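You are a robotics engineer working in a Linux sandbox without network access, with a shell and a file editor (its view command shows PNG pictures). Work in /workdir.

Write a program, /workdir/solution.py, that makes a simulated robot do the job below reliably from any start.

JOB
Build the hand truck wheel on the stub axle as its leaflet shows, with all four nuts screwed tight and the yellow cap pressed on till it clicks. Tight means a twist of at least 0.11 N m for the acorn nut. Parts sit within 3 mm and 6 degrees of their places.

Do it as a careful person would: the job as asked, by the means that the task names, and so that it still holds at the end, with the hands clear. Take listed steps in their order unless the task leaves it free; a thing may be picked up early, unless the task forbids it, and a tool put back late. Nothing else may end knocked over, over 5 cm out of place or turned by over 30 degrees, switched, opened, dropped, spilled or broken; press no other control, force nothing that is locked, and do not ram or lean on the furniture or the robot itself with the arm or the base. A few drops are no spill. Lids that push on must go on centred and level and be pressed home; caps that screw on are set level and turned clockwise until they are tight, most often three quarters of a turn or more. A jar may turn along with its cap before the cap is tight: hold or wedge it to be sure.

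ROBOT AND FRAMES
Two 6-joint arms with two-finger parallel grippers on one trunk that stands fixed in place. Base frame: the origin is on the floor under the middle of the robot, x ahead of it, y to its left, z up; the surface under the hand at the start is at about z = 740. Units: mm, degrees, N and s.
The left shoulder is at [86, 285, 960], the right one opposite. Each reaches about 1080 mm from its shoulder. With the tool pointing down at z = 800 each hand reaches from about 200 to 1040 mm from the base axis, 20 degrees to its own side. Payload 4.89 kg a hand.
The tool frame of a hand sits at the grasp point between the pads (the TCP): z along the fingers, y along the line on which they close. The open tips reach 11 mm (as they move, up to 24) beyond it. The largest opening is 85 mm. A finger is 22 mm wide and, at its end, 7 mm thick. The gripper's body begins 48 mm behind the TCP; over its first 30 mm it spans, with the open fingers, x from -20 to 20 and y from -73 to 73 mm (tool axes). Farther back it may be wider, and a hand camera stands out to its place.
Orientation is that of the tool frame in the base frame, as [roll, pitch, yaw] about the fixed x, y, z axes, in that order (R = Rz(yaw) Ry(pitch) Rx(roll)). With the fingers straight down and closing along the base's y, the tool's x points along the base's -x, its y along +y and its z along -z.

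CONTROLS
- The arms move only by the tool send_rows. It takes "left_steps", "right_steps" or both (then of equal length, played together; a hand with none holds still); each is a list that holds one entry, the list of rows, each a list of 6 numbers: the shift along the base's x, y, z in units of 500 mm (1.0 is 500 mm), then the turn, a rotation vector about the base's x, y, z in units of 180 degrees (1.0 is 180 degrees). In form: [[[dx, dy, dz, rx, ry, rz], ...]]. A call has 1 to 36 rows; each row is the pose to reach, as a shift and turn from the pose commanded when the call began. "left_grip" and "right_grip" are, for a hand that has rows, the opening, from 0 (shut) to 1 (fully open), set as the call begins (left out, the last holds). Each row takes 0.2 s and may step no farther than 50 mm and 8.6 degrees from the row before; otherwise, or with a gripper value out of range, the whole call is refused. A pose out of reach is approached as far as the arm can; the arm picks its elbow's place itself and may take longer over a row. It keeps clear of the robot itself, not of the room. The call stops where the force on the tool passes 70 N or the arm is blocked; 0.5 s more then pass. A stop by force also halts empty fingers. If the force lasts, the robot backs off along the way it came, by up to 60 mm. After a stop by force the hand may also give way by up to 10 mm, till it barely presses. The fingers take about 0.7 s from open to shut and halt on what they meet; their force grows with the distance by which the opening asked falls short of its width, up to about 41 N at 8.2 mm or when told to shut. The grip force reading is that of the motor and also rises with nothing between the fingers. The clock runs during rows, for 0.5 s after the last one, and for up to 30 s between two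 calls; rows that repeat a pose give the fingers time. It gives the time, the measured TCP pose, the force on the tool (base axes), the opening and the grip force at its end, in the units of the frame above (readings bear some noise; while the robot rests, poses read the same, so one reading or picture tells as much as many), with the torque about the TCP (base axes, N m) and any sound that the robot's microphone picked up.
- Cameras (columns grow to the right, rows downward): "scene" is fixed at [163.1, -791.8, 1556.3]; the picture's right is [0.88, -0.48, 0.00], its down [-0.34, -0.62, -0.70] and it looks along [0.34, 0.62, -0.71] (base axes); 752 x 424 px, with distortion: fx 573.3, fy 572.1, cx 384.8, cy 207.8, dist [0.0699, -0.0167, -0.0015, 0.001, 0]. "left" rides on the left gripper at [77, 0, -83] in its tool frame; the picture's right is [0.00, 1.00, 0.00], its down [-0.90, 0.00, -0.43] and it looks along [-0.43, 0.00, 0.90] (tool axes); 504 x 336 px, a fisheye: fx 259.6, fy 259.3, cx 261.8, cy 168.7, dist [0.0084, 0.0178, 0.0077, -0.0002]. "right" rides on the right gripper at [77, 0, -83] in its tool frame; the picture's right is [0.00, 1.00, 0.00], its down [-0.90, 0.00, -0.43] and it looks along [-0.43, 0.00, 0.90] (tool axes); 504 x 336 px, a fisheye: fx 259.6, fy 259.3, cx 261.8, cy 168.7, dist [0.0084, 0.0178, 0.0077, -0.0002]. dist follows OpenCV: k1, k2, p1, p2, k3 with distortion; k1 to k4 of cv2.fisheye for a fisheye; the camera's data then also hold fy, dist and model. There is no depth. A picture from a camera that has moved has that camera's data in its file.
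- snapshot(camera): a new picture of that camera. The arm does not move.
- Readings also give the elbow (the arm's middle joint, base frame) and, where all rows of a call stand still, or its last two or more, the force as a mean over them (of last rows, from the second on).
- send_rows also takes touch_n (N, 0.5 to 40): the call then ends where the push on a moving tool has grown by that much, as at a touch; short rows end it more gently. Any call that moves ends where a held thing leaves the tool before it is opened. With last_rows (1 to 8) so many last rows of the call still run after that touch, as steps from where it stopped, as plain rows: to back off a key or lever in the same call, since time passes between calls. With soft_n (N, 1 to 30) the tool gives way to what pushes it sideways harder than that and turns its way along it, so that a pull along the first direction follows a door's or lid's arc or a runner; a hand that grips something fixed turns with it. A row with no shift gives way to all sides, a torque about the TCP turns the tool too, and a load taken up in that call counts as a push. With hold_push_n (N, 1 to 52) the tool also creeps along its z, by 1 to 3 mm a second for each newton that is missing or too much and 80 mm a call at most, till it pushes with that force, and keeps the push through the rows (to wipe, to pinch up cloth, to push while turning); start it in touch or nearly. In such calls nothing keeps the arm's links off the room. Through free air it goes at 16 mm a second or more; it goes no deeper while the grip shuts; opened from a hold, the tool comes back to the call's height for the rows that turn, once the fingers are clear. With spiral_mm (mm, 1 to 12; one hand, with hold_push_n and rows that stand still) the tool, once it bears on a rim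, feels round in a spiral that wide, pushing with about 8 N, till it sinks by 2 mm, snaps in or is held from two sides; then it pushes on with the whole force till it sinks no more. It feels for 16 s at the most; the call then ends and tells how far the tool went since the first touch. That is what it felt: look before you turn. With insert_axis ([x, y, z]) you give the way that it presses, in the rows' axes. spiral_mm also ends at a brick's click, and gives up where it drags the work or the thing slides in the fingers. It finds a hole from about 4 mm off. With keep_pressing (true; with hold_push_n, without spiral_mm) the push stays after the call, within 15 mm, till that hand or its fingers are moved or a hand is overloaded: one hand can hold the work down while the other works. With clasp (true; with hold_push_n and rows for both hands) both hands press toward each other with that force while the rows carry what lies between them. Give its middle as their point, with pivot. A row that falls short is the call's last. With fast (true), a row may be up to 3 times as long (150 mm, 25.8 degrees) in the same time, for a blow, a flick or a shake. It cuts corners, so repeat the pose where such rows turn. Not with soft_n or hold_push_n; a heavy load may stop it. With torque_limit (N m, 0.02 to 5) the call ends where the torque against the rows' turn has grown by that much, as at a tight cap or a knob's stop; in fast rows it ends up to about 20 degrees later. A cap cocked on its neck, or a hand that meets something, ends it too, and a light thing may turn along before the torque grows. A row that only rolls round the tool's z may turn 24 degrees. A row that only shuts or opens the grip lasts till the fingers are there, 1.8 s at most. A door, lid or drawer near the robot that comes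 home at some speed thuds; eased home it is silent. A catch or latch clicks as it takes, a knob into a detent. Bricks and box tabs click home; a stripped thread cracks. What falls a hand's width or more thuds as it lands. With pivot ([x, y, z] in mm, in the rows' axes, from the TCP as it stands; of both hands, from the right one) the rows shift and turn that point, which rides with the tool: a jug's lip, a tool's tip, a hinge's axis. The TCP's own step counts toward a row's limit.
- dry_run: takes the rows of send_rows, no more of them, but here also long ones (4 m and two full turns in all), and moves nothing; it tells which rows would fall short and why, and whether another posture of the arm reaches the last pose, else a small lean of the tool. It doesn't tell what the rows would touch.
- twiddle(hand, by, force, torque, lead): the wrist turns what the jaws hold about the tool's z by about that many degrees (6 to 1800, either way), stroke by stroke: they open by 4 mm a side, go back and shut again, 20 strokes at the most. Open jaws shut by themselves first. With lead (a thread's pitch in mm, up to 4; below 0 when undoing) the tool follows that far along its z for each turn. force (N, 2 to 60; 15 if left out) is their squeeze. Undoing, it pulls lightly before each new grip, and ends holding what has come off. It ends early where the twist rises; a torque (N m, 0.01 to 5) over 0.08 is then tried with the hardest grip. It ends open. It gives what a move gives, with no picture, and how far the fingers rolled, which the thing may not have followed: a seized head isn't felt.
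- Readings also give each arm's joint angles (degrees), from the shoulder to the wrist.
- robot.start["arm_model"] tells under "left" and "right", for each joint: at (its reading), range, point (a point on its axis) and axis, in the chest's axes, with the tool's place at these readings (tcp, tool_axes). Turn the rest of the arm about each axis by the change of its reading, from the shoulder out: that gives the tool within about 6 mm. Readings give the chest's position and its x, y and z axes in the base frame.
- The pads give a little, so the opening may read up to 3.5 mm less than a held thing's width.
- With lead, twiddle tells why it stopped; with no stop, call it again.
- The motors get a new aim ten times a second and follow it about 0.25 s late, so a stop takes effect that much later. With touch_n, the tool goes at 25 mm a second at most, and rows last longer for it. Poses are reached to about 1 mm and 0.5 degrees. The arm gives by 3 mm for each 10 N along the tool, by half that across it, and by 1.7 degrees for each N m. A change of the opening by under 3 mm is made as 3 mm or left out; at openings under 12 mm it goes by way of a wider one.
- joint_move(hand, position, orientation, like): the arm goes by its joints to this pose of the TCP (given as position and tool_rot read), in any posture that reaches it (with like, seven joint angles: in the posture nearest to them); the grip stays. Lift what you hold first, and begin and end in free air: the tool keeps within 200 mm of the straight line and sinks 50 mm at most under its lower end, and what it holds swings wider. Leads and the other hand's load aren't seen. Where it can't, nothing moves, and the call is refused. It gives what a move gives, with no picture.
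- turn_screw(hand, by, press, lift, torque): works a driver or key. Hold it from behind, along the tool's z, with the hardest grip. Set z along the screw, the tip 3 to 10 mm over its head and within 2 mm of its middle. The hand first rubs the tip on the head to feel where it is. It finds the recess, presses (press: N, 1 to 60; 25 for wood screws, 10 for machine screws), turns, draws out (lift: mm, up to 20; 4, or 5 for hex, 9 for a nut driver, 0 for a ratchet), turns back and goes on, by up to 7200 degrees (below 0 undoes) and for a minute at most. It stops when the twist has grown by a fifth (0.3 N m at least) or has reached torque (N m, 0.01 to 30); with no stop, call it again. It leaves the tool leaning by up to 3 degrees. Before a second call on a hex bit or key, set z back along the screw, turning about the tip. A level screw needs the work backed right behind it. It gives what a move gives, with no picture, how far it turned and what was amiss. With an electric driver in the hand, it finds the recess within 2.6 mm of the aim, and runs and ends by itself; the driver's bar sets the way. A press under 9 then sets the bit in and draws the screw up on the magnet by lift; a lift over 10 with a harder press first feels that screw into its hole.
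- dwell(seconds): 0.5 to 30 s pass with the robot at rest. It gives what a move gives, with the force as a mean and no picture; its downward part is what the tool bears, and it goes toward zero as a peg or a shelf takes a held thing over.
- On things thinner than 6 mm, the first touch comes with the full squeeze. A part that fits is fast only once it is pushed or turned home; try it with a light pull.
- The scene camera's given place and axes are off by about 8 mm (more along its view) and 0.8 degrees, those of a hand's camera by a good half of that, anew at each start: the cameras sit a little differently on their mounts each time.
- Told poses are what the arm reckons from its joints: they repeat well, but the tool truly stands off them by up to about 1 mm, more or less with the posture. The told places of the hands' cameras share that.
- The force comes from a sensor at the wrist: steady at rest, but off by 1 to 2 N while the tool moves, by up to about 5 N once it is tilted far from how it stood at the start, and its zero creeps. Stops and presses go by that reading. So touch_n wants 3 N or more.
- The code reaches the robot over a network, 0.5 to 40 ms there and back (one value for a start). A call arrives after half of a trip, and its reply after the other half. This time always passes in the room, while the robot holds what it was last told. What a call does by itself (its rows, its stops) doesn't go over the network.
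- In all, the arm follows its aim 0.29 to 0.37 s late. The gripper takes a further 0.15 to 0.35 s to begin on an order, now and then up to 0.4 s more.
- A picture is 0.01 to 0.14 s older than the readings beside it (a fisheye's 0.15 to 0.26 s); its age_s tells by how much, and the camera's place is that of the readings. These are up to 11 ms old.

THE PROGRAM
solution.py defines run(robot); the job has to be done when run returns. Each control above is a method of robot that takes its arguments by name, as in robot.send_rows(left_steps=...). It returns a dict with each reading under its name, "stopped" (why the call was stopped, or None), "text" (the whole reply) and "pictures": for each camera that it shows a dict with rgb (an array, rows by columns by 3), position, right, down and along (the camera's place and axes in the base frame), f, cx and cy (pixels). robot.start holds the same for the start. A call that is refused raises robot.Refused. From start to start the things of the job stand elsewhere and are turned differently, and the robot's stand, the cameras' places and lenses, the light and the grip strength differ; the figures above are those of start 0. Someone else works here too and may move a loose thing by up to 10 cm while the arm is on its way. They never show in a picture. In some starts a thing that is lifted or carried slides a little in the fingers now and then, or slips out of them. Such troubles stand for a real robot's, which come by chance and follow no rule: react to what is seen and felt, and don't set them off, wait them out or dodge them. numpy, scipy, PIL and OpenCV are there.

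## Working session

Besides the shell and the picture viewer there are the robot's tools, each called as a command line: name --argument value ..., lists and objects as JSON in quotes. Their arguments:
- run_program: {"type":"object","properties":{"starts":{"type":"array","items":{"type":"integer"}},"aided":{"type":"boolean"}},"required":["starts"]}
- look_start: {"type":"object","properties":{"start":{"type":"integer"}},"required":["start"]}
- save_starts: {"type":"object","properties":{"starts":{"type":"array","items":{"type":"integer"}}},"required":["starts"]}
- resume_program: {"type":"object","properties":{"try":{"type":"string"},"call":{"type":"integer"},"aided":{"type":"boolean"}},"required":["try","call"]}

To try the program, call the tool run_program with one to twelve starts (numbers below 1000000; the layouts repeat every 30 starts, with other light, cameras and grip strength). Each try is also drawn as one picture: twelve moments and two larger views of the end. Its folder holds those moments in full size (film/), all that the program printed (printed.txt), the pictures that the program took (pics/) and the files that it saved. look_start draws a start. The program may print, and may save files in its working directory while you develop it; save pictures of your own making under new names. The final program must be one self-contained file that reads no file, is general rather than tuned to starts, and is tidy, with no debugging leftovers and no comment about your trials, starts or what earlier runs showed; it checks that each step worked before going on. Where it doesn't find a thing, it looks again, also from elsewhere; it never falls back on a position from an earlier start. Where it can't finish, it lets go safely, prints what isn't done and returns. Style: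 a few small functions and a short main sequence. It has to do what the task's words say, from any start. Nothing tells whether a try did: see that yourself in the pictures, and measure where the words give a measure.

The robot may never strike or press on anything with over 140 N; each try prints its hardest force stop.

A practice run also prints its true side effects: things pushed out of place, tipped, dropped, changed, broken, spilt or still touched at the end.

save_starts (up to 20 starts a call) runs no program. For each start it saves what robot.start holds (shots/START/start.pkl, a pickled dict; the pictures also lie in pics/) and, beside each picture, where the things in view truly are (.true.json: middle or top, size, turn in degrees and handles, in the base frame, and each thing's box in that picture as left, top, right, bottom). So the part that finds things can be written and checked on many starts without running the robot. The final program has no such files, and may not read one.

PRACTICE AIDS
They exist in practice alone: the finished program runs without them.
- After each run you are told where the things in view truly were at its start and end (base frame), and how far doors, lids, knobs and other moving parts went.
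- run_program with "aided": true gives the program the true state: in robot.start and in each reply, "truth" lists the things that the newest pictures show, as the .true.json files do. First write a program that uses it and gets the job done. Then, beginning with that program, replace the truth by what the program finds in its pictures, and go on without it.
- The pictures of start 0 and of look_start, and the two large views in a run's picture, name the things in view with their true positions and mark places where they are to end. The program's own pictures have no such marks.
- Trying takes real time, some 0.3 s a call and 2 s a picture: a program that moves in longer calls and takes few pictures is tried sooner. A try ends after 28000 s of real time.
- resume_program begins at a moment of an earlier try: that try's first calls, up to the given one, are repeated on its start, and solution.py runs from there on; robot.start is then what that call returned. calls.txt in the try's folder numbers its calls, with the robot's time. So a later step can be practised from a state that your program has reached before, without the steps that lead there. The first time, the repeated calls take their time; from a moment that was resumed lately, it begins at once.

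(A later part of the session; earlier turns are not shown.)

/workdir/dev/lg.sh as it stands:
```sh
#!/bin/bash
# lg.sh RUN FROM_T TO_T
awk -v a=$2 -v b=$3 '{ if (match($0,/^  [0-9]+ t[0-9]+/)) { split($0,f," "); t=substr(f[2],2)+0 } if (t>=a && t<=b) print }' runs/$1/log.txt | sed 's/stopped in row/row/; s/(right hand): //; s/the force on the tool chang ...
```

run_program --starts '[69,71,72,74,75,76,77,78,79,80]' --aided true

```text
start 69: the program ran to its end; ended at 2324 s after 1667 calls; force stops 0; side effects: none; picture: runs/026_start69/film.png
truly, at the start (base frame, mm): axle collar middle [778.0, -507.0, 748.0], turned 104.0 degrees; axle washer middle [878.0, -273.0, 755.0], turned -88.0 degrees; ball bearing middle [470.0, -327.0, 745.0], turned 116.0 degrees; wheel hub middle [745.0, -304.0, 766.0], turned -121.0 degrees; spacer sleeve middle [869.0, -125.0, 752.0], turned 56.0 degrees; ball bearing middle [860.0, -445.0, 745.0], turned -12.0 degrees; foam tire middle [757.0, 199.0, 766.0], turned 171.0 degrees; rim plate middle [590.0, -547.0, 746.0], turned 143.0 degrees; axle washer middle [880.0, -342.0, 755.0], turned -90.0 degrees; acorn nut middle [564.0, 61.0, 747.0], turned 130.0 degrees; acorn nut middle [889.0, 343.0, 747.0], turned 102.0 degrees; acorn nut middle [669.0, 31.0, 747.0], turned -77.0 degrees; acorn nut middle [841.0, 381.0, 747.0], turned -11.0 degrees; axle cap middle [1015.0, -389.0, 751.0], turned 18.0 degrees
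truly, at the end (base frame, mm): ball bearing middle [715.0, -100.0, 814.0], turned 114.0 degrees; wheel hub middle [715.0, -99.0, 799.0], turned -95.0 degrees; foam tire middle [715.0, -99.0, 795.0], turned 118.0 degrees; rim plate middle [716.0, -99.0, 813.0], turned 174.0 degrees; axle washer middle [759.0, -186.0, 741.0], turned -83.0 degrees; acorn nut middle [686.0, -123.0, 821.0], turned -19.0 degrees; acorn nut middle [691.0, -70.0, 821.0], turned -81.0 degrees; acorn nut middle [745.0, -75.0, 821.0], turned -141.0 degrees; acorn nut middle [740.0, -128.0, 821.0], turned -21.0 degrees; axle cap middle [1015.0, -389.0, 751.0], turned 18.0 degrees
[217] DROP sleeve
[326] the tire slipped out of the fingers
[574] DROP nut
[610] the fingers missed the nut
[701] DROP nut
[923] DROP nut
[989] DROP nut
[1396] DROP washer
[1443] the fingers missed the washer
[1464] the fingers missed the washer
[1488] the fingers missed the washer
[1496] there is no way to grip the washer
[1546] the fingers missed the washer
[1623] no washer found
[1654] the fingers missed the washer
[1663] there is no way to grip the washer
[1683] the fingers missed the washer
[1693] there is no way to grip the washer
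[1737] there is no way to grip the washer
[1788] no washer found
[1809] there is no way to grip the washer
[1829] the fingers missed the washer
[1839] there is no way to grip the washer
[1861] the fingers missed the washer
[1910] no washer found
[1944] there is no way to grip the washer
[2018] no washer found
[2054] there is no way to grip the washer
[2075] the fingers missed the washer
[2085] there is no way to grip the washer
[2094] there is no way to grip the washer
[2132] the fingers missed the washer
[2187] the fingers missed the washer
[2236] no washer found
[2284] the fingers missed the washer
[2295] there is no way to grip the washer
[2318] the fingers missed the washer
[2324] Not done: washer, cap

start 71: the program ran to its end; ended at 2722 s after 1961 calls; force stops 0; side effects: none; picture: runs/026_start71/film.png
truly, at the start (base frame, mm): axle collar middle [701.0, -180.0, 748.0], turned -31.0 degrees; axle washer middle [780.0, -328.0, 755.0], turned -90.0 degrees; ball bearing middle [860.0, -432.0, 745.0], turned -171.0 degrees; wheel hub middle [507.0, -300.0, 766.0], turned 122.0 degrees; spacer sleeve middle [825.0, -484.0, 752.0], turned -32.0 degrees; ball bearing middle [762.0, -185.0, 745.0], turned 54.0 degrees; foam tire middle [478.0, 42.0, 766.0], turned -147.0 degrees; rim plate middle [532.0, -530.0, 746.0], turned -136.0 degrees; axle washer middle [780.0, -392.0, 755.0], turned -90.0 degrees; acorn nut middle [729.0, 296.0, 747.0], turned -34.0 degrees; acorn nut middle [788.0, 24.0, 747.0], turned -127.0 degrees; acorn nut middle [774.0, -90.0, 747.0], turned 26.0 degrees; acorn nut middle [723.0, 247.0, 747.0], turned 141.0 degrees; axle cap middle [884.0, -488.0, 751.0], turned 140.0 degrees; wheel leaflet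 middle [949.0, -133.0, 873.0], turned -89.0 degrees
truly, at the end (base frame, mm): wheel hub middle [615.0, -151.0, 799.0], turned 159.0 degrees; ball bearing middle [615.0, -150.0, 814.0], turned 99.0 degrees; foam tire middle [616.0, -151.0, 795.0], turned -169.0 degrees; rim plate middle [616.0, -152.0, 813.0], turned -111.0 degrees; axle washer middle [780.0, -392.0, 755.0], turned -90.0 degrees; acorn nut middle [600.0, -117.0, 821.0], turned -154.0 degrees; acorn nut middle [650.0, -136.0, 821.0], turned -94.0 degrees; acorn nut middle [637.0, -63.0, 747.0], turned 145.0 degrees; acorn nut middle [580.0, -167.0, 821.0], turned -4.0 degrees; axle cap middle [884.0, -488.0, 751.0], turned 140.0 degrees; filter cover middle [590.0, 760.0, 773.0], turned -90.0 degrees
[143] the fingers missed the bearing
[328] the rim slipped out of the fingers
[384] DROP nut
[473] DROP nut
[594] DROP nut
[669] the nut slipped out of the fingers
[705] the nut slipped out of the fingers
[796] DROP nut
[961] there is no way to grip the nut
[1157] there is no way to grip the nut
[1175] there is no way to grip the nut
[1194] there is no way to grip the nut
[1212] there is no way to grip the nut
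[1277] there is no way to grip the nut
[1297] there is no way to grip the nut
[1537] no nut found
[1630] no nut found
[1659] there is no way to grip the nut
[1688] the fingers missed the nut
[1718] the fingers missed the nut
[1735] the fingers missed the nut
[1754] there is no way to grip the nut
[1777] there is no way to grip the nut
[1795] there is no way to grip the nut
[1819] there is no way to grip the nut
[1901] no nut found
[1945] the fingers missed the nut
[1975] there is no way to grip the nut
[2001] there is no way to grip the nut
[2029] the fingers missed the nut
[2104] the fingers missed the nut
[2194] no nut found
[2245] the fingers missed the nut
[2268] there is no way to grip the nut
[2299] the fingers missed the nut
[2327] the fingers missed the nut
[2351] there is no way to grip the nut
[2371] there is no way to grip the nut
[2392] there is no way to grip the nut
[2445] the fingers missed the nut
[2515] the fingers missed the nut
[2607] no nut found
[2675] there is no way to grip the nut
[2694] there is no way to grip the nut
[2714] there is no way to grip the nut
[2722] Not done: nut, washer, cap

start 72: the program ran to its end; ended at 1669 s after 1154 calls; force stops 0; side effects: none; picture: runs/026_start72/film.png
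truly, at the start (base frame, mm): axle collar middle [400.0, -212.0, 748.0], turned -178.0 degrees; axle washer middle [727.0, -376.0, 755.0], turned -94.0 degrees; ball bearing middle [693.0, -170.0, 745.0], turned 114.0 degrees; wheel hub middle [588.0, -401.0, 766.0], turned 141.0 degrees; spacer sleeve middle [313.0, -347.0, 752.0], turned 2.0 degrees; ball bearing middle [711.0, -622.0, 745.0], turned -139.0 degrees; foam tire middle [405.0, 41.0, 766.0], turned 125.0 degrees; rim plate middle [472.0, -612.0, 746.0], turned 10.0 degrees; axle washer middle [728.0, -447.0, 755.0], turned -84.0 degrees; acorn nut middle [329.0, 280.0, 747.0], turned -151.0 degrees; acorn nut middle [597.0, 272.0, 747.0], turned -151.0 degrees; acorn nut middle [685.0, -29.0, 747.0], turned 36.0 degrees; acorn nut middle [768.0, 108.0, 747.0], turned 13.0 degrees; axle cap middle [439.0, -292.0, 751.0], turned -1.0 degrees; wheel leaflet middle [872.0, -266.0, 873.0], turned -88.0 degrees
truly, at the end (base frame, mm): axle collar middle [565.0, -200.0, 762.0], turned -173.0 degrees; axle washer middle [565.0, -200.0, 771.0], turned -112.0 degrees; ball bearing middle [565.0, -200.0, 778.0], turned 66.0 degrees; wheel hub middle [566.0, -200.0, 799.0], turned 89.0 degrees; spacer sleeve middle [565.0, -200.0, 796.0], turned -101.0 degrees; ball bearing middle [565.0, -200.0, 814.0], turned 179.0 degrees; foam tire middle [565.0, -200.0, 795.0], turned 78.0 degrees; rim plate middle [566.0, -200.0, 813.0], turned -2.0 degrees; axle washer middle [565.0, -200.0, 821.0], turned -69.0 degrees; acorn nut middle [539.0, -173.0, 821.0], turned -47.0 degrees; acorn nut middle [539.0, -226.0, 821.0], turned 45.0 degrees; acorn nut middle [592.0, -227.0, 821.0], turned -75.0 degrees; acorn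 nut middle [593.0, -173.0, 821.0], turned -134.0 degrees; axle cap middle [565.0, -200.0, 834.0], turned 9.0 degrees; filter cover middle [540.0, 710.0, 773.0], turned -90.0 degrees
[108] the washer slipped out of the fingers
[252] DROP sleeve
[329] DROP bearing
[426] the rim slipped out of the fingers
[682] DROP nut
[757] the nut slipped out of the fingers
[1038] DROP nut
[1274] the nut slipped out of the fingers
[1309] the fingers missed the nut
[1467] the fingers met something over the washer
[1488] the fingers met something over the washer
[1506] the fingers missed the washer
[1551] DROP washer
[1589] the washer slipped out of the fingers
[1669] The wheel is built.

start 74: the program ran to its end; ended at 1290 s after 1010 calls; force stops 0; side effects: none; picture: runs/026_start74/film.png
truly, at the start (base frame, mm): axle collar middle [314.0, -98.0, 748.0], turned -120.0 degrees; axle washer middle [728.0, -172.0, 755.0], turned -93.0 degrees; ball bearing middle [737.0, -101.0, 745.0], turned 55.0 degrees; wheel hub middle [534.0, -207.0, 766.0], turned -85.0 degrees; spacer sleeve middle [685.0, 99.0, 752.0], turned 147.0 degrees; ball bearing middle [660.0, -203.0, 745.0], turned -92.0 degrees; foam tire middle [396.0, 179.0, 766.0], turned -10.0 degrees; rim plate middle [672.0, -431.0, 746.0], turned -7.0 degrees; axle washer middle [730.0, -242.0, 755.0], turned -90.0 degrees; acorn nut middle [577.0, 120.0, 747.0], turned 2.0 degrees; acorn nut middle [721.0, 310.0, 747.0], turned 87.0 degrees; acorn nut middle [560.0, 481.0, 747.0], turned -175.0 degrees; acorn nut middle [561.0, 431.0, 747.0], turned -35.0 degrees; axle cap middle [832.0, -270.0, 751.0], turned -103.0 degrees; wheel leaflet middle [906.0, 15.0, 873.0], turned -90.0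 degrees
truly, at the end (base frame, mm): wheel hub middle [565.0, 0.0, 799.0], turned -98.0 degrees; spacer sleeve middle [630.0, 25.0, 751.0], turned -29.0 degrees; ball bearing middle [658.0, -200.0, 745.0], turned -93.0 degrees; foam tire middle [396.0, 179.0, 766.0], turned -10.0 degrees; rim plate middle [672.0, -431.0, 746.0], turned -7.0 degrees; axle washer middle [730.0, -242.0, 755.0], turned -90.0 degrees; acorn nut middle [580.0, 200.0, 747.0], turned 2.0 degrees; acorn nut middle [721.0, 310.0, 747.0], turned 87.0 degrees; acorn nut middle [560.0, 481.0, 747.0], turned -175.0 degrees; acorn nut middle [561.0, 431.0, 747.0], turned -35.0 degrees; axle cap middle [832.0, -270.0, 751.0], turned -103.0 degrees
[223] DROP sleeve
[248] the fingers met something over the sleeve
[266] the fingers met something over the sleeve
[283] the fingers met something over the sleeve
[301] the fingers met something over the sleeve
[370] the fingers missed the sleeve
[395] the fingers missed the sleeve
[478] no sleeve found
[503] the fingers met something over the sleeve
[520] the fingers met something over the sleeve
[538] the fingers met something over the sleeve
[557] the fingers met something over the sleeve
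[625] the fingers missed the sleeve
[714] no sleeve found
[743] the fingers met something over the sleeve
[760] the fingers met something over the sleeve
[777] the fingers met something over the sleeve
[794] the fingers met something over the sleeve
[862] the fingers missed the sleeve
[905] the fingers missed the sleeve
[993] no sleeve found
[1016] the fingers met something over the sleeve
[1035] the fingers met something over the sleeve
[1052] the fingers met something over the sleeve
[1073] the fingers met something over the sleeve
[1142] the fingers missed the sleeve
[1225] no sleeve found
[1249] the fingers met something over the sleeve
[1266] the fingers met something over the sleeve
[1283] the fingers met something over the sleeve
[1290] Not done: sleeve, bearing, tire, rim, nut, nut, nut, nut, washer, cap

start 75: the program ran to its end; ended at 2084 s after 1144 calls; force stops 0; side effects: none; picture: runs/026_start75/film.png
truly, at the start (base frame, mm): axle collar middle [870.0, -475.0, 748.0], turned -68.0 degrees; axle washer middle [730.0, -328.0, 755.0], turned -90.0 degrees; ball bearing middle [636.0, -254.0, 745.0], turned -15.0 degrees; wheel hub middle [375.0, -318.0, 766.0], turned 41.0 degrees; spacer sleeve middle [711.0, -175.0, 752.0], turned -36.0 degrees; ball bearing middle [574.0, -370.0, 745.0], turned -82.0 degrees; foam tire middle [582.0, 131.0, 766.0], turned -101.0 degrees; rim plate middle [476.0, -551.0, 746.0], turned -114.0 degrees; axle washer middle [730.0, -392.0, 755.0], turned -90.0 degrees; acorn nut middle [844.0, 189.0, 747.0], turned -109.0 degrees; acorn nut middle [706.0, 354.0, 747.0], turned -169.0 degrees; acorn nut middle [369.0, 19.0, 747.0], turned 8.0 degrees; acorn nut middle [560.0, 328.0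, 747.0], turned 173.0 degrees; axle cap middle [561.0, -301.0, 751.0], turned 36.0 degrees
truly, at the end (base frame, mm): axle washer middle [565.0, -150.0, 771.0], turned -67.0 degrees; ball bearing middle [565.0, -150.0, 778.0], turned -37.0 degrees; wheel hub middle [564.0, -150.0, 799.0], turned 63.0 degrees; spacer sleeve middle [601.0, -167.0, 818.0], turned 62.0 degrees; ball bearing middle [565.0, -150.0, 813.0], turned -87.0 degrees; foam tire middle [565.0, -150.0, 795.0], turned -130.0 degrees; rim plate middle [505.0, 99.0, 746.0], turned -119.0 degrees; axle washer middle [730.0, -392.0, 755.0], turned -90.0 degrees; acorn nut middle [844.0, 189.0, 747.0], turned -109.0 degrees; acorn nut middle [706.0, 354.0, 747.0], turned -169.0 degrees; acorn nut middle [369.0, 19.0, 747.0], turned 8.0 degrees; acorn nut middle [560.0, 328.0, 747.0], turned 173.0 degrees; axle cap middle [505.0, -350.0, 751.0], turned 66.0 degrees
[220] DROP sleeve
[246] DROP bearing
[302] the bearing is not in its place
[332] the bearing slipped out of the fingers
[385] there is no way to grip the bearing
[396] there is no way to grip the bearing
[418] the fingers missed the bearing
[430] there is no way to grip the bearing
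[453] the fingers met something over the bearing
[479] the fingers missed the bearing
[499] the fingers missed the bearing
[521] the fingers missed the bearing
[623] the rim does not go on
[673] the rim does not go on
[725] the rim does not go on
[777] the rim does not go on
[824] the rim does not go on
[875] the rim does not go on
[928] the rim does not go on
[979] the rim does not go on
[1028] the rim does not go on
[1081] the rim does not go on
[1134] the rim does not go on
[1164] the rim slipped out of the fingers
[1194] the rim slipped out of the fingers
[1249] the rim does not go on
[1303] the rim does not go on
[1359] the rim does not go on
[1408] the rim does not go on
[1460] the rim does not go on
[1512] the rim does not go on
[1562] the rim does not go on
[1610] the rim does not go on
[1665] the rim does not go on
[1670] the rim slipped out of the fingers
[1723] the rim does not go on
[1767] the rim does not go on
[1822] the rim does not go on
[1875] the rim does not go on
[1918] the rim does not go on
[1966] the rim does not go on
[2017] the rim does not go on
[2069] the rim does not go on
[2084] Not done: rim, nut, nut, nut, nut, washer, cap

start 76: the program ran to its end; ended at 1615 s after 1054 calls; force stops 0; side effects: none; picture: runs/026_start76/film.png
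truly, at the start (base frame, mm): axle collar middle [820.0, -442.0, 748.0], turned -157.0 degrees; axle washer middle [726.0, -322.0, 755.0], turned -94.0 degrees; ball bearing middle [597.0, -566.0, 745.0], turned -169.0 degrees; wheel hub middle [387.0, -157.0, 766.0], turned 25.0 degrees; spacer sleeve middle [641.0, -292.0, 752.0], turned -25.0 degrees; ball bearing middle [825.0, -529.0, 745.0], turned -177.0 degrees; foam tire middle [504.0, 85.0, 766.0], turned -132.0 degrees; rim plate middle [573.0, -451.0, 746.0], turned -167.0 degrees; axle washer middle [730.0, -392.0, 755.0], turned -90.0 degrees; acorn nut middle [821.0, 168.0, 747.0], turned -22.0 degrees; acorn nut middle [731.0, -74.0, 747.0], turned 175.0 degrees; acorn nut middle [533.0, 296.0, 747.0], turned -26.0 degrees; acorn nut middle [715.0, 167.0, 747.0], turned -149.0 degrees; axle cap middle [719.0, -490.0, 751.0], turned -108.0 degrees
truly, at the end (base frame, mm): axle collar middle [565.0, -150.0, 762.0], turned -107.0 degrees; axle washer middle [565.0, -150.0, 771.0], turned -50.0 degrees; ball bearing middle [565.0, -150.0, 778.0], turned -166.0 degrees; wheel hub middle [566.0, -149.0, 799.0], turned 0.0 degrees; spacer sleeve middle [565.0, -150.0, 796.0], turned 34.0 degrees; ball bearing middle [565.0, -150.0, 814.0], turned -120.0 degrees; foam tire middle [566.0, -149.0, 795.0], turned -132.0 degrees; rim plate middle [566.0, -150.0, 813.0], turned -90.0 degrees; axle washer middle [565.0, -150.0, 821.0], turned 66.0 degrees; acorn nut middle [539.0, -123.0, 821.0], turned -164.0 degrees; acorn nut middle [593.0, -176.0, 821.0], turned 166.0 degrees; acorn nut middle [539.0, -176.0, 821.0], turned -131.0 degrees; acorn nut middle [592.0, -122.0, 821.0], turned -72.0 degrees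; axle cap middle [565.0, -150.0, 834.0], turned -95.0 degrees; filter cover middle [540.0, 760.0, 773.0], turned -90.0 degrees
[263] DROP bearing
[280] there is no way to grip the bearing
[406] DROP nut
[434] DROP nut
[515] the nut slipped out of the fingers
[607] DROP nut
[1024] the nut slipped out of the fingers
[1097] DROP nut
[1466] DROP washer
[1538] DROP cap
[1615] The wheel is built.

start 77: the program ran to its end; ended at 1717 s after 1136 calls; force stops 0; side effects: none; picture: runs/026_start77/film.png
truly, at the start (base frame, mm): axle collar middle [875.0, -113.0, 748.0], turned -7.0 degrees; axle washer middle [880.0, -278.0, 755.0], turned -90.0 degrees; ball bearing middle [695.0, -409.0, 745.0], turned -128.0 degrees; wheel hub middle [563.0, -125.0, 766.0], turned 16.0 degrees; spacer sleeve middle [771.0, -244.0, 752.0], turned -94.0 degrees; ball bearing middle [815.0, -396.0, 745.0], turned 70.0 degrees; foam tire middle [685.0, 150.0, 766.0], turned -20.0 degrees; rim plate middle [584.0, -430.0, 746.0], turned 94.0 degrees; axle washer middle [879.0, -335.0, 755.0], turned -89.0 degrees; acorn nut middle [911.0, 131.0, 747.0], turned -89.0 degrees; acorn nut middle [982.0, 176.0, 747.0], turned 125.0 degrees; acorn nut middle [864.0, -43.0, 747.0], turned -27.0 degrees; acorn nut middle [761.0, 400.0, 747.0], turned 30.0 degrees; axle cap middle [1018.0, -401.0, 751.0], turned 126.0 degrees
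truly, at the end (base frame, mm): axle washer middle [715.0, -99.0, 821.0], turned 62.0 degrees; wheel hub middle [715.0, -99.0, 799.0], turned -91.0 degrees; ball bearing middle [715.0, -100.0, 814.0], turned 0.0 degrees; foam tire middle [715.0, -98.0, 795.0], turned -157.0 degrees; rim plate middle [714.0, -99.0, 813.0], turned -1.0 degrees; acorn nut middle [741.0, -126.0, 821.0], turned -105.0 degrees; acorn nut middle [743.0, -73.0, 821.0], turned -19.0 degrees; acorn nut middle [688.0, -125.0, 821.0], turned -19.0 degrees; acorn nut middle [689.0, -71.0, 821.0], turned 135.0 degrees; axle cap middle [715.0, -100.0, 834.0], turned 167.0 degrees
[194] the nut slipped out of the fingers
[611] DROP nut
[663] DROP nut
[784] DROP nut
[904] the nut slipped out of the fingers
[1135] the nut does not go on
[1137] the nut slipped out of the fingers
[1303] no nut found
[1385] DROP nut
[1608] DROP washer
[1641] the washer slipped out of the fingers
[1717] The wheel is built.

start 78: the program ran to its end; ended at 2624 s after 1787 calls; force stops 0; side effects: none; picture: runs/026_start78/film.png
truly, at the start (base frame, mm): axle collar middle [745.0, -462.0, 748.0], turned 5.0 degrees; axle washer middle [830.0, -328.0, 755.0], turned -90.0 degrees; ball bearing middle [807.0, -193.0, 745.0], turned -17.0 degrees; wheel hub middle [470.0, -169.0, 766.0], turned -40.0 degrees; spacer sleeve middle [745.0, -357.0, 752.0], turned -57.0 degrees; ball bearing middle [747.0, -258.0, 745.0], turned 17.0 degrees; foam tire middle [665.0, 84.0, 766.0], turned -24.0 degrees; rim plate middle [565.0, -374.0, 746.0], turned -130.0 degrees; axle washer middle [830.0, -392.0, 755.0], turned -90.0 degrees; acorn nut middle [825.0, 121.0, 747.0], turned -173.0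 degrees; acorn nut middle [799.0, 284.0, 747.0], turned -127.0 degrees; acorn nut middle [831.0, -21.0, 747.0], turned -95.0 degrees; acorn nut middle [914.0, 96.0, 747.0], turned 123.0 degrees; axle cap middle [916.0, -457.0, 751.0], turned 112.0 degrees
truly, at the end (base frame, mm): wheel hub middle [665.0, -150.0, 799.0], turned 13.0 degrees; ball bearing middle [665.0, -150.0, 814.0], turned -17.0 degrees; foam tire middle [664.0, -150.0, 795.0], turned -56.0 degrees; rim plate middle [664.0, -150.0, 813.0], turned -167.0 degrees; axle washer middle [696.0, -192.0, 819.0], turned -11.0 degrees; acorn nut middle [697.0, -169.0, 821.0], turned 119.0 degrees; acorn nut middle [632.0, -130.0, 821.0], turned -1.0 degrees; acorn nut middle [645.0, -182.0, 821.0], turned -119.0 degrees; acorn nut middle [684.0, -117.0, 821.0], turned 93.0 degrees; axle cap middle [916.0, -457.0, 751.0], turned 112.0 degrees; filter cover middle [640.0, 760.0, 773.0], turned -90.0 degrees
[271] the fingers missed the rim
[348] DROP nut
[437] DROP nut
[474] DROP nut
[584] DROP nut
[611] the nut slipped out of the fingers
[649] the fingers missed the nut
[672] the fingers missed the nut
[689] the fingers missed the nut
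[709] the fingers missed the nut
[1517] DROP washer
[1543] the fingers missed the washer
[1575] the fingers missed the washer
[1599] the fingers missed the washer
[1619] the fingers missed the washer
[1696] no washer found
[1731] the fingers missed the washer
[1752] the fingers missed the washer
[1773] the fingers missed the washer
[1793] the fingers missed the washer
[1823] the fingers missed the washer
[1860] the fingers missed the washer
[1944] no washer found
[1976] the fingers missed the washer
[2007] the fingers missed the washer
[2032] the fingers missed the washer
[2062] the fingers missed the washer
[2141] no washer found
[2176] the fingers missed the washer
[2204] the fingers missed the washer
[2237] the fingers missed the washer
[2261] the fingers missed the washer
[2282] the fingers missed the washer
[2325] the fingers missed the washer
[2382] the fingers missed the washer
[2437] the fingers missed the washer
[2523] no washer found
[2556] the fingers missed the washer
[2588] the fingers missed the washer
[2618] the fingers missed the washer
[2624] Not done: washer, cap

start 79: the program ran to its end; ended at 1732 s after 1265 calls; force stops 0; side effects: none; picture: runs/026_start79/film.png
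truly, at the start (base frame, mm): axle collar middle [656.0, -36.0, 748.0], turned 18.0 degrees; axle washer middle [730.0, -328.0, 755.0], turned -90.0 degrees; ball bearing middle [711.0, -488.0, 745.0], turned 1.0 degrees; wheel hub middle [514.0, -326.0, 766.0], turned -23.0 degrees; spacer sleeve middle [666.0, -120.0, 752.0], turned 69.0 degrees; ball bearing middle [743.0, -630.0, 745.0], turned 171.0 degrees; foam tire middle [422.0, 45.0, 766.0], turned -146.0 degrees; rim plate middle [462.0, -576.0, 746.0], turned -85.0 degrees; axle washer middle [721.0, -398.0, 753.0], turned -90.0 degrees; acorn nut middle [596.0, 245.0, 747.0], turned 3.0 degrees; acorn nut middle [763.0, 168.0, 747.0], turned 23.0 degrees; acorn nut middle [439.0, 345.0, 747.0], turned 21.0 degrees; acorn nut middle [631.0, 189.0, 747.0], turned -52.0 degrees; axle cap middle [801.0, -483.0, 751.0], turned -132.0 degrees; wheel leaflet middle [899.0, -144.0, 873.0], turned -90.0 degrees
truly, at the end (base frame, mm): wheel hub middle [566.0, -149.0, 799.0], turned -52.0 degrees; spacer sleeve middle [565.0, -150.0, 796.0], turned 124.0 degrees; ball bearing middle [565.0, -150.0, 814.0], turned -172.0 degrees; foam tire middle [564.0, -149.0, 795.0], turned 82.0 degrees; rim plate middle [566.0, -150.0, 813.0], turned -52.0 degrees; axle washer middle [715.0, -395.0, 750.0], turned -92.0 degrees; acorn nut middle [528.0, -144.0, 821.0], turned 177.0 degrees; acorn nut middle [591.0, -126.0, 817.0], turned -10.0 degrees; acorn nut middle [571.0, -111.0, 828.0], turned -19.0 degrees; acorn nut middle [603.0, -154.0, 821.0], turned 161.0 degrees; axle cap middle [801.0, -483.0, 751.0], turned -132.0 degrees; filter cover middle [540.0, 760.0, 773.0], turned -90.0 degrees
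[78] the fingers missed the collar
[128] the fingers missed the washer
[173] the bearing slipped out of the fingers
[262] DROP sleeve
[323] no bearing found
[615] DROP nut
[892] DROP nut
[982] DROP nut
[1067] the nut slipped out of the fingers
[1145] DROP nut
[1168] there is no way to grip the nut
[1260] the nut does not go on
[1320] the nut is not between the fingers
[1346] the nut binds before it is down
[1386] the nut binds before it is down
[1410] the nut binds before it is down
[1431] the nut binds before it is down
[1452] the nut binds before it is down
[1475] the nut binds before it is down
[1496] the nut binds before it is down
[1518] the nut binds before it is down
[1537] the fingers met something over the nut
[1561] the nut binds before it is down
[1583] the nut binds before it is down
[1605] the nut binds before it is down
[1627] the nut binds before it is down
[1651] the nut binds before it is down
[1684] the nut binds before it is down
[1706] the nut binds before it is down
[1727] the nut binds before it is down
[1732] Not done: nut, nut, washer, cap

start 80: the program ran to its end; ended at 2626 s after 1997 calls; force stops 0; side effects: none; picture: runs/026_start80/film.png
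truly, at the start (base frame, mm): axle collar middle [780.0, -74.0, 748.0], turned -140.0 degrees; axle washer middle [830.0, -228.0, 755.0], turned -90.0 degrees; ball bearing middle [784.0, -396.0, 745.0], turned -176.0 degrees; wheel hub middle [495.0, -83.0, 766.0], turned 31.0 degrees; spacer sleeve middle [779.0, 56.0, 752.0], turned 159.0 degrees; ball bearing middle [711.0, -199.0, 745.0], turned 41.0 degrees; foam tire middle [588.0, 170.0, 766.0], turned -8.0 degrees; rim plate middle [607.0, -535.0, 746.0], turned 92.0 degrees; axle washer middle [830.0, -292.0, 755.0], turned -90.0 degrees; acorn nut middle [784.0, 186.0, 747.0], turned 0.0 degrees; acorn nut middle [679.0, 379.0, 747.0], turned 138.0 degrees; acorn nut middle [730.0, 55.0, 747.0], turned -65.0 degrees; acorn nut middle [772.0, 330.0, 747.0], turned 46.0 degrees; axle cap middle [872.0, -370.0, 751.0], turned 151.0 degrees
truly, at the end (base frame, mm): axle washer middle [830.0, -228.0, 755.0], turned -90.0 degrees; ball bearing middle [665.0, -50.0, 814.0], turned -127.0 degrees; wheel hub middle [665.0, -50.0, 799.0], turned 1.0 degrees; foam tire middle [665.0, -50.0, 795.0], turned -9.0 degrees; rim plate middle [665.0, -50.0, 813.0], turned -178.0 degrees; acorn nut middle [692.0, -23.0, 821.0], turned -15.0 degrees; acorn nut middle [638.0, -24.0, 821.0], turned -102.0 degrees; acorn nut middle [639.0, -78.0, 821.0], turned -83.0 degrees; acorn nut middle [680.0, 30.0, 752.0], turned 23.0 degrees; axle cap middle [872.0, -370.0, 751.0], turned 151.0 degrees
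[214] DROP sleeve
[367] the fingers missed the nut
[440] DROP nut
[520] DROP nut
[545] the fingers missed the nut
[572] the fingers missed the nut
[682] DROP nut
[710] DROP nut
[1191] no nut found
[1261] no nut found
[1356] no nut found
[1392] the fingers missed the nut
[1428] the fingers missed the nut
[1467] the fingers missed the nut
[1495] the fingers missed the nut
[1578] no nut found
[1654] no nut found
[1741] no nut found
[1774] the fingers missed the nut
[1800] the fingers missed the nut
[1877] no nut found
[1911] the fingers missed the nut
[1948] the fingers missed the nut
[1975] the fingers missed the nut
[2002] the fingers missed the nut
[2030] the fingers missed the nut
[2065] the fingers missed the nut
[2118] the fingers missed the nut
[2200] no nut found
[2253] the fingers missed the nut
[2280] the fingers missed the nut
[2299] the fingers missed the nut
[2326] the fingers missed the nut
[2422] no nut found
[2469] the fingers missed the nut
[2490] the fingers missed the nut
[2522] the fingers missed the nut
[2618] no nut found
[2626] Not done: nut, washer, cap
```

```bash
cd /workdir; dev/lg.sh 026_start74 222 304 215 | grep -v "look_at.spin" | head -60; grep -c "NO WAY" out/grip1.txt; tail -n 4 out/grip1.txt
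```

```text
  171 t222 r travel 7  p[624.1  50.1 876.7] F[ 0.1  0.  -0.3] Tz0.0 gap22.5 q[29, 39, 77, 116, 90, 120]   
  172 t223 r travel 3 {'grip': 35} p[564.7   0.5 885. ] F[ 0.1 -0.2 -0.3] Tz-0.01 gap35.3 q[28, 29, 92, 122, 90, 118]   
DROP sleeve [  0.31  -0.03 113.12] [([66.0, 27.0, 11.0], 90)]
!!! DROP sleeve
  175 t226 r recover.grip 1 {'grip': 33} p[564.5   0.6 884.8] F[ 0.   0.1 -0.1] Tz-0.01 gap32.3 q[28, 29, 92, 121, 90, 118]   
  177 t228 r travel 5 {'fast': True, 'grip': 85} p[563.8   0.5 867.7] F[-0.1 -0.3  0.4] Tz-0.01 gap85.3 q[28, 30, 93, 123, 90, 118]   
 FIT match #178 moved [0.38 0.71 0.  ] turned [ 0.    0.   -0.03] len 346 sharp 2.39 (([564.52,   1.32, 773.  ]), (0.1), ([565.0, 1.0, 799.0], 0.0))
 WHEEL #178 True [564.52   1.32 740.  ] yaw 0.1 ([565.0, 1.0, 799.0], 0.0)
 FIT is_on #178 moved [ 0.31  0.5  -0.38] turned [-1.62  0.57  0.01] len 274 sharp 1.22 sleeve c[564.57   1.45 795.62] tilt 1.7 yaw 0.1 dir -109 | err [-65.43 -26.55  44.62] true tilt 90 yaw -29.0
  180 t230 r travel 1  p[564.1   0.7 898.8] F[-0.1 -0.1  0. ] Tz-0.01 gap85.3 q[28, 28, 91, 120, 90, 118]   
  181 t232 r travel 6 {'fast': True, 'grip': 85} p[564.6   0.7 929.7] F[-0.4 -0.1 -0.5] Tz-0.02 gap85.3 q[28, 26, 89, 116, 90, 118]   
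EXAMINE sleeve [630.45  26.58 751.  ] 0.75 for sleeve
  186 t238 r travel 8 {'fast': True, 'grip': 85} p[647.7  43.9 818.8] F[1.1 0.1 0. ] Tz-0.04 gap85.3 q[30, 56, 52, 88, 95, -15]   
 MEASURE #189 merit 22.2 clarity 1.51 sleeve c[630.02  29.23 753.06] tilt 88.3 yaw 92.6 dir -121 | err [0.02 1.23 2.06] true tilt 90 yaw -29.0
 MEASURE #189 merit 10.2 clarity 1.09 cap c[629.97  26.68 755.44] tilt 88.5 yaw -82.9 dir 159 | err [-202.03  296.68    4.44] true tilt 0 yaw -103.0
 MEASURE #189 merit 3.5 clarity 0.59 cap c[621.51  26.56 795.96] tilt 89.7 yaw 103.3 dir -158 | err [-210.49  296.56   44.96] true tilt 0 yaw -103.0
 FIT recognise #189 moved [-0.13  0.03  0.  ] turned [0.   0.   0.74] len 404 sharp 1.52 sleeve c[629.75  29.35 751.5 ] tilt 90.0 yaw 149.8 dir -120 | err [-0.25  1.35  0.5 ] true tilt 90 yaw -29.0
TAKE sleeve [629.75  29.35 751.5 ] aside=False
  191 t242 r travel 1  p[648.   44.1 838.7] F[ 0.6  0.3 -0.5] Tz-0.03 gap85.3 q[30, 55, 50, 86, 95, -104]   
  192 t244 r travel 9 {'fast': True, 'grip': 42} p[642.9  52.6 839.9] F[0.6 0.  0.1] Tz-0.02 gap42.0 q[31, 51, 58, 96, 97, -28]   
  193 t248 r take.lower 17 {'touch_n': 6} p[636.3  40.2 786.5] F[1.2 0.4 1.7] Tz-0.02 gap42.0 q[30, 53, 64, 103, 97, -28] row 14 TOUCH  
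!!! the fingers met something over the sleeve
  194 t249 r travel 2  p[643.   53.3 839.3] F[ 0.3  0.3 -0.4] Tz-0.02 gap42.0 q[31, 51, 58, 96, 97, -28]   
  196 t250 r travel 1  p[642.5  52.9 845.9] F[ 0.5 -0.2 -0.4] Tz-0.04 gap42.0 q[31, 51, 58, 95, 97, -28]   
  197 t252 r travel 8 {'fast': True, 'grip': 85} p[564.4   0.7 868. ] F[ 0.2  0.  -0.2] Tz-0.01 gap85.3 q[28, 31, 93, 123, 90, 28]   
 FIT match #198 moved [ 0.17 -0.03  0.  ] turned [ 0.    0.   -0.03] len 344 sharp 2.26 (([564.31,   0.58, 773.  ]), (0.5), ([565.0, 0.0, 799.0], 1.0))
 WHEEL #198 True [564.31   0.58 740.  ] yaw 0.5 ([565.0, 0.0, 799.0], 1.0)
 FIT is_on #198 moved [-0.33  0.02  0.99] turned [ 0.   -1.37  0.  ] len 276 sharp 1.18 sleeve c[563.52   0.63 796.98] tilt 1.4 yaw 0.5 dir 0 | err [-66.48 -27.37  45.98] true tilt 90 yaw -29.0
EXAMINE sleeve [629.75  29.35 751.5 ] 0.00 for sleeve
  200 t255 r travel 7 {'fast': True, 'grip': 85} p[629.7  29.1 873.5] F[-0.1 -0.1  0. ] Tz-0.01 gap85.3 q[28, 38, 78, 117, 90, 73]   
 MEASURE #203 merit 21.6 clarity 1.59 sleeve c[629.53  28.8  751.91] tilt 94.6 yaw -151.7 dir -120 | err [-0.47  0.8   0.91] true tilt 90 yaw -29.0
 MEASURE #203 merit 12.3 clarity 1.20 cap c[634.48  25.01 750.38] tilt 86.6 yaw 8.9 dir -152 | err [-197.52  295.01   -0.62] true tilt 0 yaw -103.0
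 MEASURE #203 merit 9.8 clarity 1.05 cap c[629.21  31.91 770.  ] tilt 86.7 yaw 26.4 dir -151 | err [-202.79  301.91   19.  ] true tilt 0 yaw -103.0
 FIT recognise #203 moved [0.24 0.24 0.  ] turned [-0.   -0.    0.35] len 362 sharp 1.56 sleeve c[629.72  29.11 751.5 ] tilt 90.0 yaw 150.1 dir -120 | err [-0.28  1.11  0.5 ] true tilt 90 yaw -29.0
TAKE sleeve [629.72  29.11 751.5 ] aside=False
  205 t263 r travel 15 {'fast': True, 'grip': 42} p[643.5  52.5 840.2] F[0.2 0.  0.1] Tz-0.01 gap42.4 q[31, 51, 58, 96, 97, -28]   
  206 t266 r take.lower 17 {'touch_n': 6} p[636.4  39.  786.6] F[1.4 0.2 1.7] Tz-0.02 gap42.4 q[30, 52, 64, 103, 97, -29] row 14 TOUCH  
!!! the fingers met something over the sleeve
  207 t267 r travel 2  p[643.1  52.2 840.3] F[ 0.1 -0.1 -0.6] Tz-0.02 gap42.4 q[31, 51, 58, 96, 97, -28]   
  209 t268 r travel 1  p[642.9  51.9 849.8] F[ 0.6 -0.3 -0.1] Tz-0.04 gap42.4 q[31, 51, 58, 95, 97, -28]   
  210 t271 r travel 7 {'fast': True, 'grip': 85} p[563.7   0.7 867.9] F[-0.1  0.1  0. ] Tz-0.01 gap84.8 q[28, 30, 93, 124, 90, -62]   
 FIT match #211 moved [-0.28 -0.39  0.  ] turned [ 0.  0. -0.] len 344 sharp 1.97 (([563.86,   0.22, 773.  ]), (0.3), ([565.0, 0.0, 799.0], 0.0))
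 WHEEL #211 True [563.86   0.22 740.  ] yaw 0.3 ([565.0, 0.0, 799.0], 0.0)
 FIT is_on #211 moved [-0.09 -0.52 -0.54] turned [1.24 0.12 0.  ] len 273 sharp 1.09 sleeve c[564.08  -0.17 795.45] tilt 1.2 yaw 0.3 dir 96 | err [-65.92 -28.17  44.45] true tilt 90 yaw -29.0
EXAMINE sleeve [629.72  29.11 751.5 ] 0.00 for sleeve
  213 t274 r travel 9 {'fast': True, 'grip': 85} p[630.   28.6 873.9] F[-0.2 -0.4  0. ] Tz-0.01 gap84.8 q[28, 38, 79, 117, 90, -152]   
 MEASURE #216 merit 19.2 clarity 1.46 sleeve c[629.81  29.23 752.28] tilt 89.9 yaw 136.1 dir -123 | err [-0.19  1.23  1.28] true tilt 90 yaw -29.0
 MEASURE #216 merit 12.2 clarity 1.19 cap c[629.08  31.99 755.33] tilt 80.6 yaw -12.9 dir -135 | err [-202.92  301.99    4.33] true tilt 0 yaw -103.0
 MEASURE #216 merit 9.8 clarity 1.04 cap c[636.57  23.77 773.75] tilt 79.8 yaw 102.7 dir -21 | err [-195.43  293.77   22.75] true tilt 0 yaw -103.0
 FIT recognise #216 moved [0.1  0.01 0.  ] turned [-0.    0.    1.26] len 325 sharp 1.59 sleeve c[629.68  29.38 751.5 ] tilt 90.0 yaw 148.4 dir -122 | err [-0.32  1.38  0.5 ] true tilt 90 yaw -29.0
TAKE sleeve [629.68  29.38 751.5 ] aside=False
  218 t280 r travel 6 {'fast': True, 'grip': 34} p[644.   52.4 839.5] F[0.8 0.1 0. ] Tz-0.02 gap34.0 q[31, 51, 58, 96, 97, -27]   
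  219 t283 r take.lower 17 {'touch_n': 6} p[636.8  39.6 786.8] F[1.2 0.3 1.6] Tz-0.02 gap33.6 q[30, 52, 64, 103, 97, -28] row 13 TOUCH  
!!! the fingers met something over the sleeve
  220 t284 r travel 2  p[643.5  52.4 839.2] F[ 0.2 -0.2 -0.3] Tz-0.03 gap34.0 q[31, 51, 58, 96, 97, -27]   
  222 t285 r travel 1  p[643.6  52.4 850. ] F[ 0.3 -0.1 -0.8] Tz-0.02 gap34.0 q[31, 51, 57, 95, 97, -27]   
  223 t288 r travel 7 {'fast': True, 'grip': 85} p[564.3   0.7 868.3] F[ 0.1  0.1 -0.1] Tz0.0 gap85.3 q[28, 30, 93, 124, 90, -62]   
 FIT match #224 moved [-0.26 -0.07  0.  ] turned [0.   0.   0.11] len 344 sharp 2.05 (([563.88,   0.54, 773.  ]), (-0.6), ([565.0, 0.0, 799.0], 0.0))
 WHEEL #224 True [563.88   0.54 740.  ] yaw -0.6 ([565.0, 0.0, 799.0], 0.0)
 FIT is_on #224 moved [-0.   -0.42 -0.39] turned [1.09 0.01 0.  ] len 276 sharp 1.12 sleeve c[564.14  -0.04 795.61] tilt 1.1 yaw -0.5 dir 91 | err [-65.86 -28.04  44.61] true tilt 90 yaw -29.0
0

real	0m0.885s
user	0m1.025s
sys	0m0.051s
```

```bash
cd /workdir; dev/lg.sh 026_start75 218 305 215 | grep -v "look_at.spin\|travel" | head -40
```

```text
DROP sleeve [ -0.11  -0.26 112.94] [([40.0, -5.0, 78.0], 90)]
!!! DROP sleeve
  173 t223 r recover.grip 1 {'grip': 33} p[ 564.7 -149.8  884.7] F[-0.9  0.4 -1.3] Tz0.02 gap32.0 q[15, 20, 107, 127, 90, -166]   
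 FIT match #176 moved [0.17 0.27 0.  ] turned [ 0.    0.   -0.07] len 349 sharp 1.58 (([ 565.14, -148.85,  773.  ]), (-0.0), ([566.0, -150.0, 799.0], 0.0))
 WHEEL #176 True [ 565.14 -148.85  740.  ] yaw -0.0 ([566.0, -150.0, 799.0], 0.0)
 FIT is_on #176 moved [0.1  0.13 0.23] turned [-0.22  2.1   0.  ] len 278 sharp 1.34 sleeve c[ 565.5  -148.94  796.22] tilt 2.1 yaw -0.0 dir -174 | err [-39.5    5.06 -21.78] true tilt 90 yaw 92.0
  177 t227 r mount.grip 1 {'grip': 32} p[ 565.3 -148.8  868.1] F[-0.8  0.8 -0.4] Tz0.01 gap32.4 q[15, 21, 108, 129, 90, -165]   
 FIT match #180 moved [0.43 0.08 0.  ] turned [ 0.    0.   -0.07] len 349 sharp 1.56 (([ 565.4 , -149.04,  773.  ]), (-0.1), ([566.0, -150.0, 799.0], 0.0))
 WHEEL #180 True [ 565.4  -149.04  740.  ] yaw -0.1 ([566.0, -150.0, 799.0], 0.0)
 FIT is_on #180 moved [ 0.25  0.22 -0.21] turned [0.26 2.17 0.01] len 277 sharp 1.31 sleeve c[ 565.67 -148.96  795.78] tilt 2.2 yaw -0.1 dir 173 | err [-39.33   5.04 -22.22] true tilt 90 yaw 92.0
==== mount (Step(kind='bearing', seat=68, entry=98, ledge=79, drive=0.0, stud=None),) call 180 t230 cap[ 505. -349.]1.00 rim[ 475. -549.]0.94 tire[589. 137.]0.90 nut[369.  21.]0.95 nut[561. 329.]0.95 nut[705. 357.]0
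EXAMINE bearing [ 572.97 -369.12  751.  ] 0.65 for bearing
 MEASURE #185 merit 72.4 clarity 1.96 bearing c[ 573.74 -369.34  746.27] tilt 0.0 yaw -0.4 dir -180 | err [-0.26  0.66  1.27] true tilt 0 yaw -82.0
 FIT recognise #185 moved [-0.04  0.24  0.  ] turned [0.   0.   0.01] len 1537 sharp 1.97 bearing c[ 573.7  -369.09  745.5 ] tilt 0.0 yaw -0.4 dir -180 | err [-0.3   0.91  0.5 ] true tilt 0 yaw -82.0
TAKE bearing [ 573.7  -369.09  745.5 ] aside=False
  188 t240 r take.lower 7 {'touch_n': 6} p[ 573.4 -369.   766.7] F[-0.5  1.   0.3] Tz0.03 gap54.4 q[-9, 26, 121, 148, 90, -144]   
  189 t242 r take.grip 1 {'grip': 0} p[ 573.4 -368.9  766.8] F[-0.4  1.3  0.8] Tz0.02 gap34.6 q[-9, 26, 121, 148, 90, -144]   
DROP bearing [  0.24   0.43 113.28] [([0.0, -1.0, 38.0], 0), ([-40.0, -162.0, 5.0], 0)]
!!! DROP bearing
  195 t249 r recover.grip 1 {'grip': 45} p[ 565.5 -148.6  880.4] F[-0.1 -0.2  0.1] Tz0.01 gap43.9 q[15, 20, 107, 127, 90, -165]   
 FIT match #198 moved [0.56 0.24 0.  ] turned [0.   0.   0.57] len 330 sharp 1.88 (([ 565.53, -148.88,  773.  ]), (0.1), ([566.0, -150.0, 799.0], 0.0))
 WHEEL #198 True [ 565.53 -148.88  740.  ] yaw 0.1 ([566.0, -150.0, 799.0], 0.0)
 FIT is_on #198 moved [-0.02 -0.55  5.3 ] turned [ 4.46 -0.38  0.02] len 901 sharp 1.09 bearing c[ 564.91 -150.1   818.78] tilt 4.5 yaw 0.1 dir 85 | err [-0.09 -0.1  40.78] true tilt 0 yaw -13.0
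EXAMINE bearing [ 576.21 -203.69  763.5 ] 0.35 for bearing
 MEASURE #209 merit 11.2 clarity 0.89 bearing c[ 574.2  -199.08  762.28] tilt 23.2 yaw 165.1 dir -77 | err [  9.2  -49.08 -15.72] true tilt 0 yaw -13.0
EXAMINE bearing [ 550.21 -203.69  751.5 ] 0.29 for bearing
 MEASURE #215 merit 10.4 clarity 0.87 bearing c[ 565.21 -206.02  756.15] tilt 54.6 yaw 87.1 dir -93 | err [  0.21 -56.02 -21.85] true tilt 0 yaw -13.0
EXAMINE bearing [528.21 -93.69 763.5 ] 0.24 for bearing
 MEASURE #220 merit 13.3 clarity 0.90 bearing c[526.27 -91.18 761.93] tilt 44.1 yaw 120.4 dir -59 | err [-38.73  58.82 -16.07] true tilt 0 yaw -13.0
 MEASURE #220 merit 6.8 clarity 0.73 bearing c[534.2  -76.83 777.23] tilt 88.7 yaw 133.9 dir -91 | err [-30.8   73.17  -0.77] true tilt 0 yaw -13.0
EXAMINE bearing [ 524.21 -309.69  751.  ] 0.75 for bearing
 MEASURE #226 merit 62.3 clarity 1.82 bearing c[ 524.62 -310.76  745.92] tilt 0.0 yaw 0.4 dir -180 | err [-0.38  0.24  0.92] true tilt 0 yaw 176.0
 FIT recognise #226 moved [ 0.03 -0.15  0.  ] turned [0.   0.   0.04] len 1541 sharp 1.83 bearing c[ 524.64 -310.91  745.5 ] tilt 0.0 yaw 0.5 dir -180 | err [-0.36  0.09  0.5 ] true tilt 0 yaw 176.0
TAKE bearing [ 524.64 -310.91  745.5 ] aside=False
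  229 t289 r take.lower 7 {'touch_n': 6} p[ 525.3 -310.5  766.7] F[-0.9  0.2  0.3] Tz0.02 gap54.4 q[-3, 23, 128, 151, 90, 102]   
  230 t290 r take.grip 1 {'grip': 0} p[ 525.2 -310.5  766.8] F[-0.5  0.5  1.1] Tz0.01 gap33.8 q[-3, 23, 128, 151, 90, 102]   
 FIT aim #233 moved [-0.07 -0.98  0.1 ] turned [-0.81 -0.12 -0.  ] len 0 sharp 0 bearing c[ 565.02 -149.93  858.25] tilt 0.6 yaw -89.8 dir -79 | err [0.02 0.07 0.25] true tilt 0 yaw -169.0
  234 t294 r aim 1  p[ 564.9 -148.6  879.8] F[-1.4  0.1 -0.4] Tz0.0 gap33.8 q[14, 20, 107, 127, 89, 104]   
  235 t298 r sink.lower 13 {'touch_n': 7} p[ 565.3 -148.5  844.9] F[-0.9  1.   2.1] Tz0.02 gap33.8 q[14, 23, 109, 133, 89, 104] row 13 TOUCH  
  236 t299 r mount.grip 1 {'grip': 44} p[ 565.3 -148.5  844.9] F[-1.   0.8  1. ] Tz0.02 gap43.9 q[14, 23, 109, 133, 89, 104]   
```

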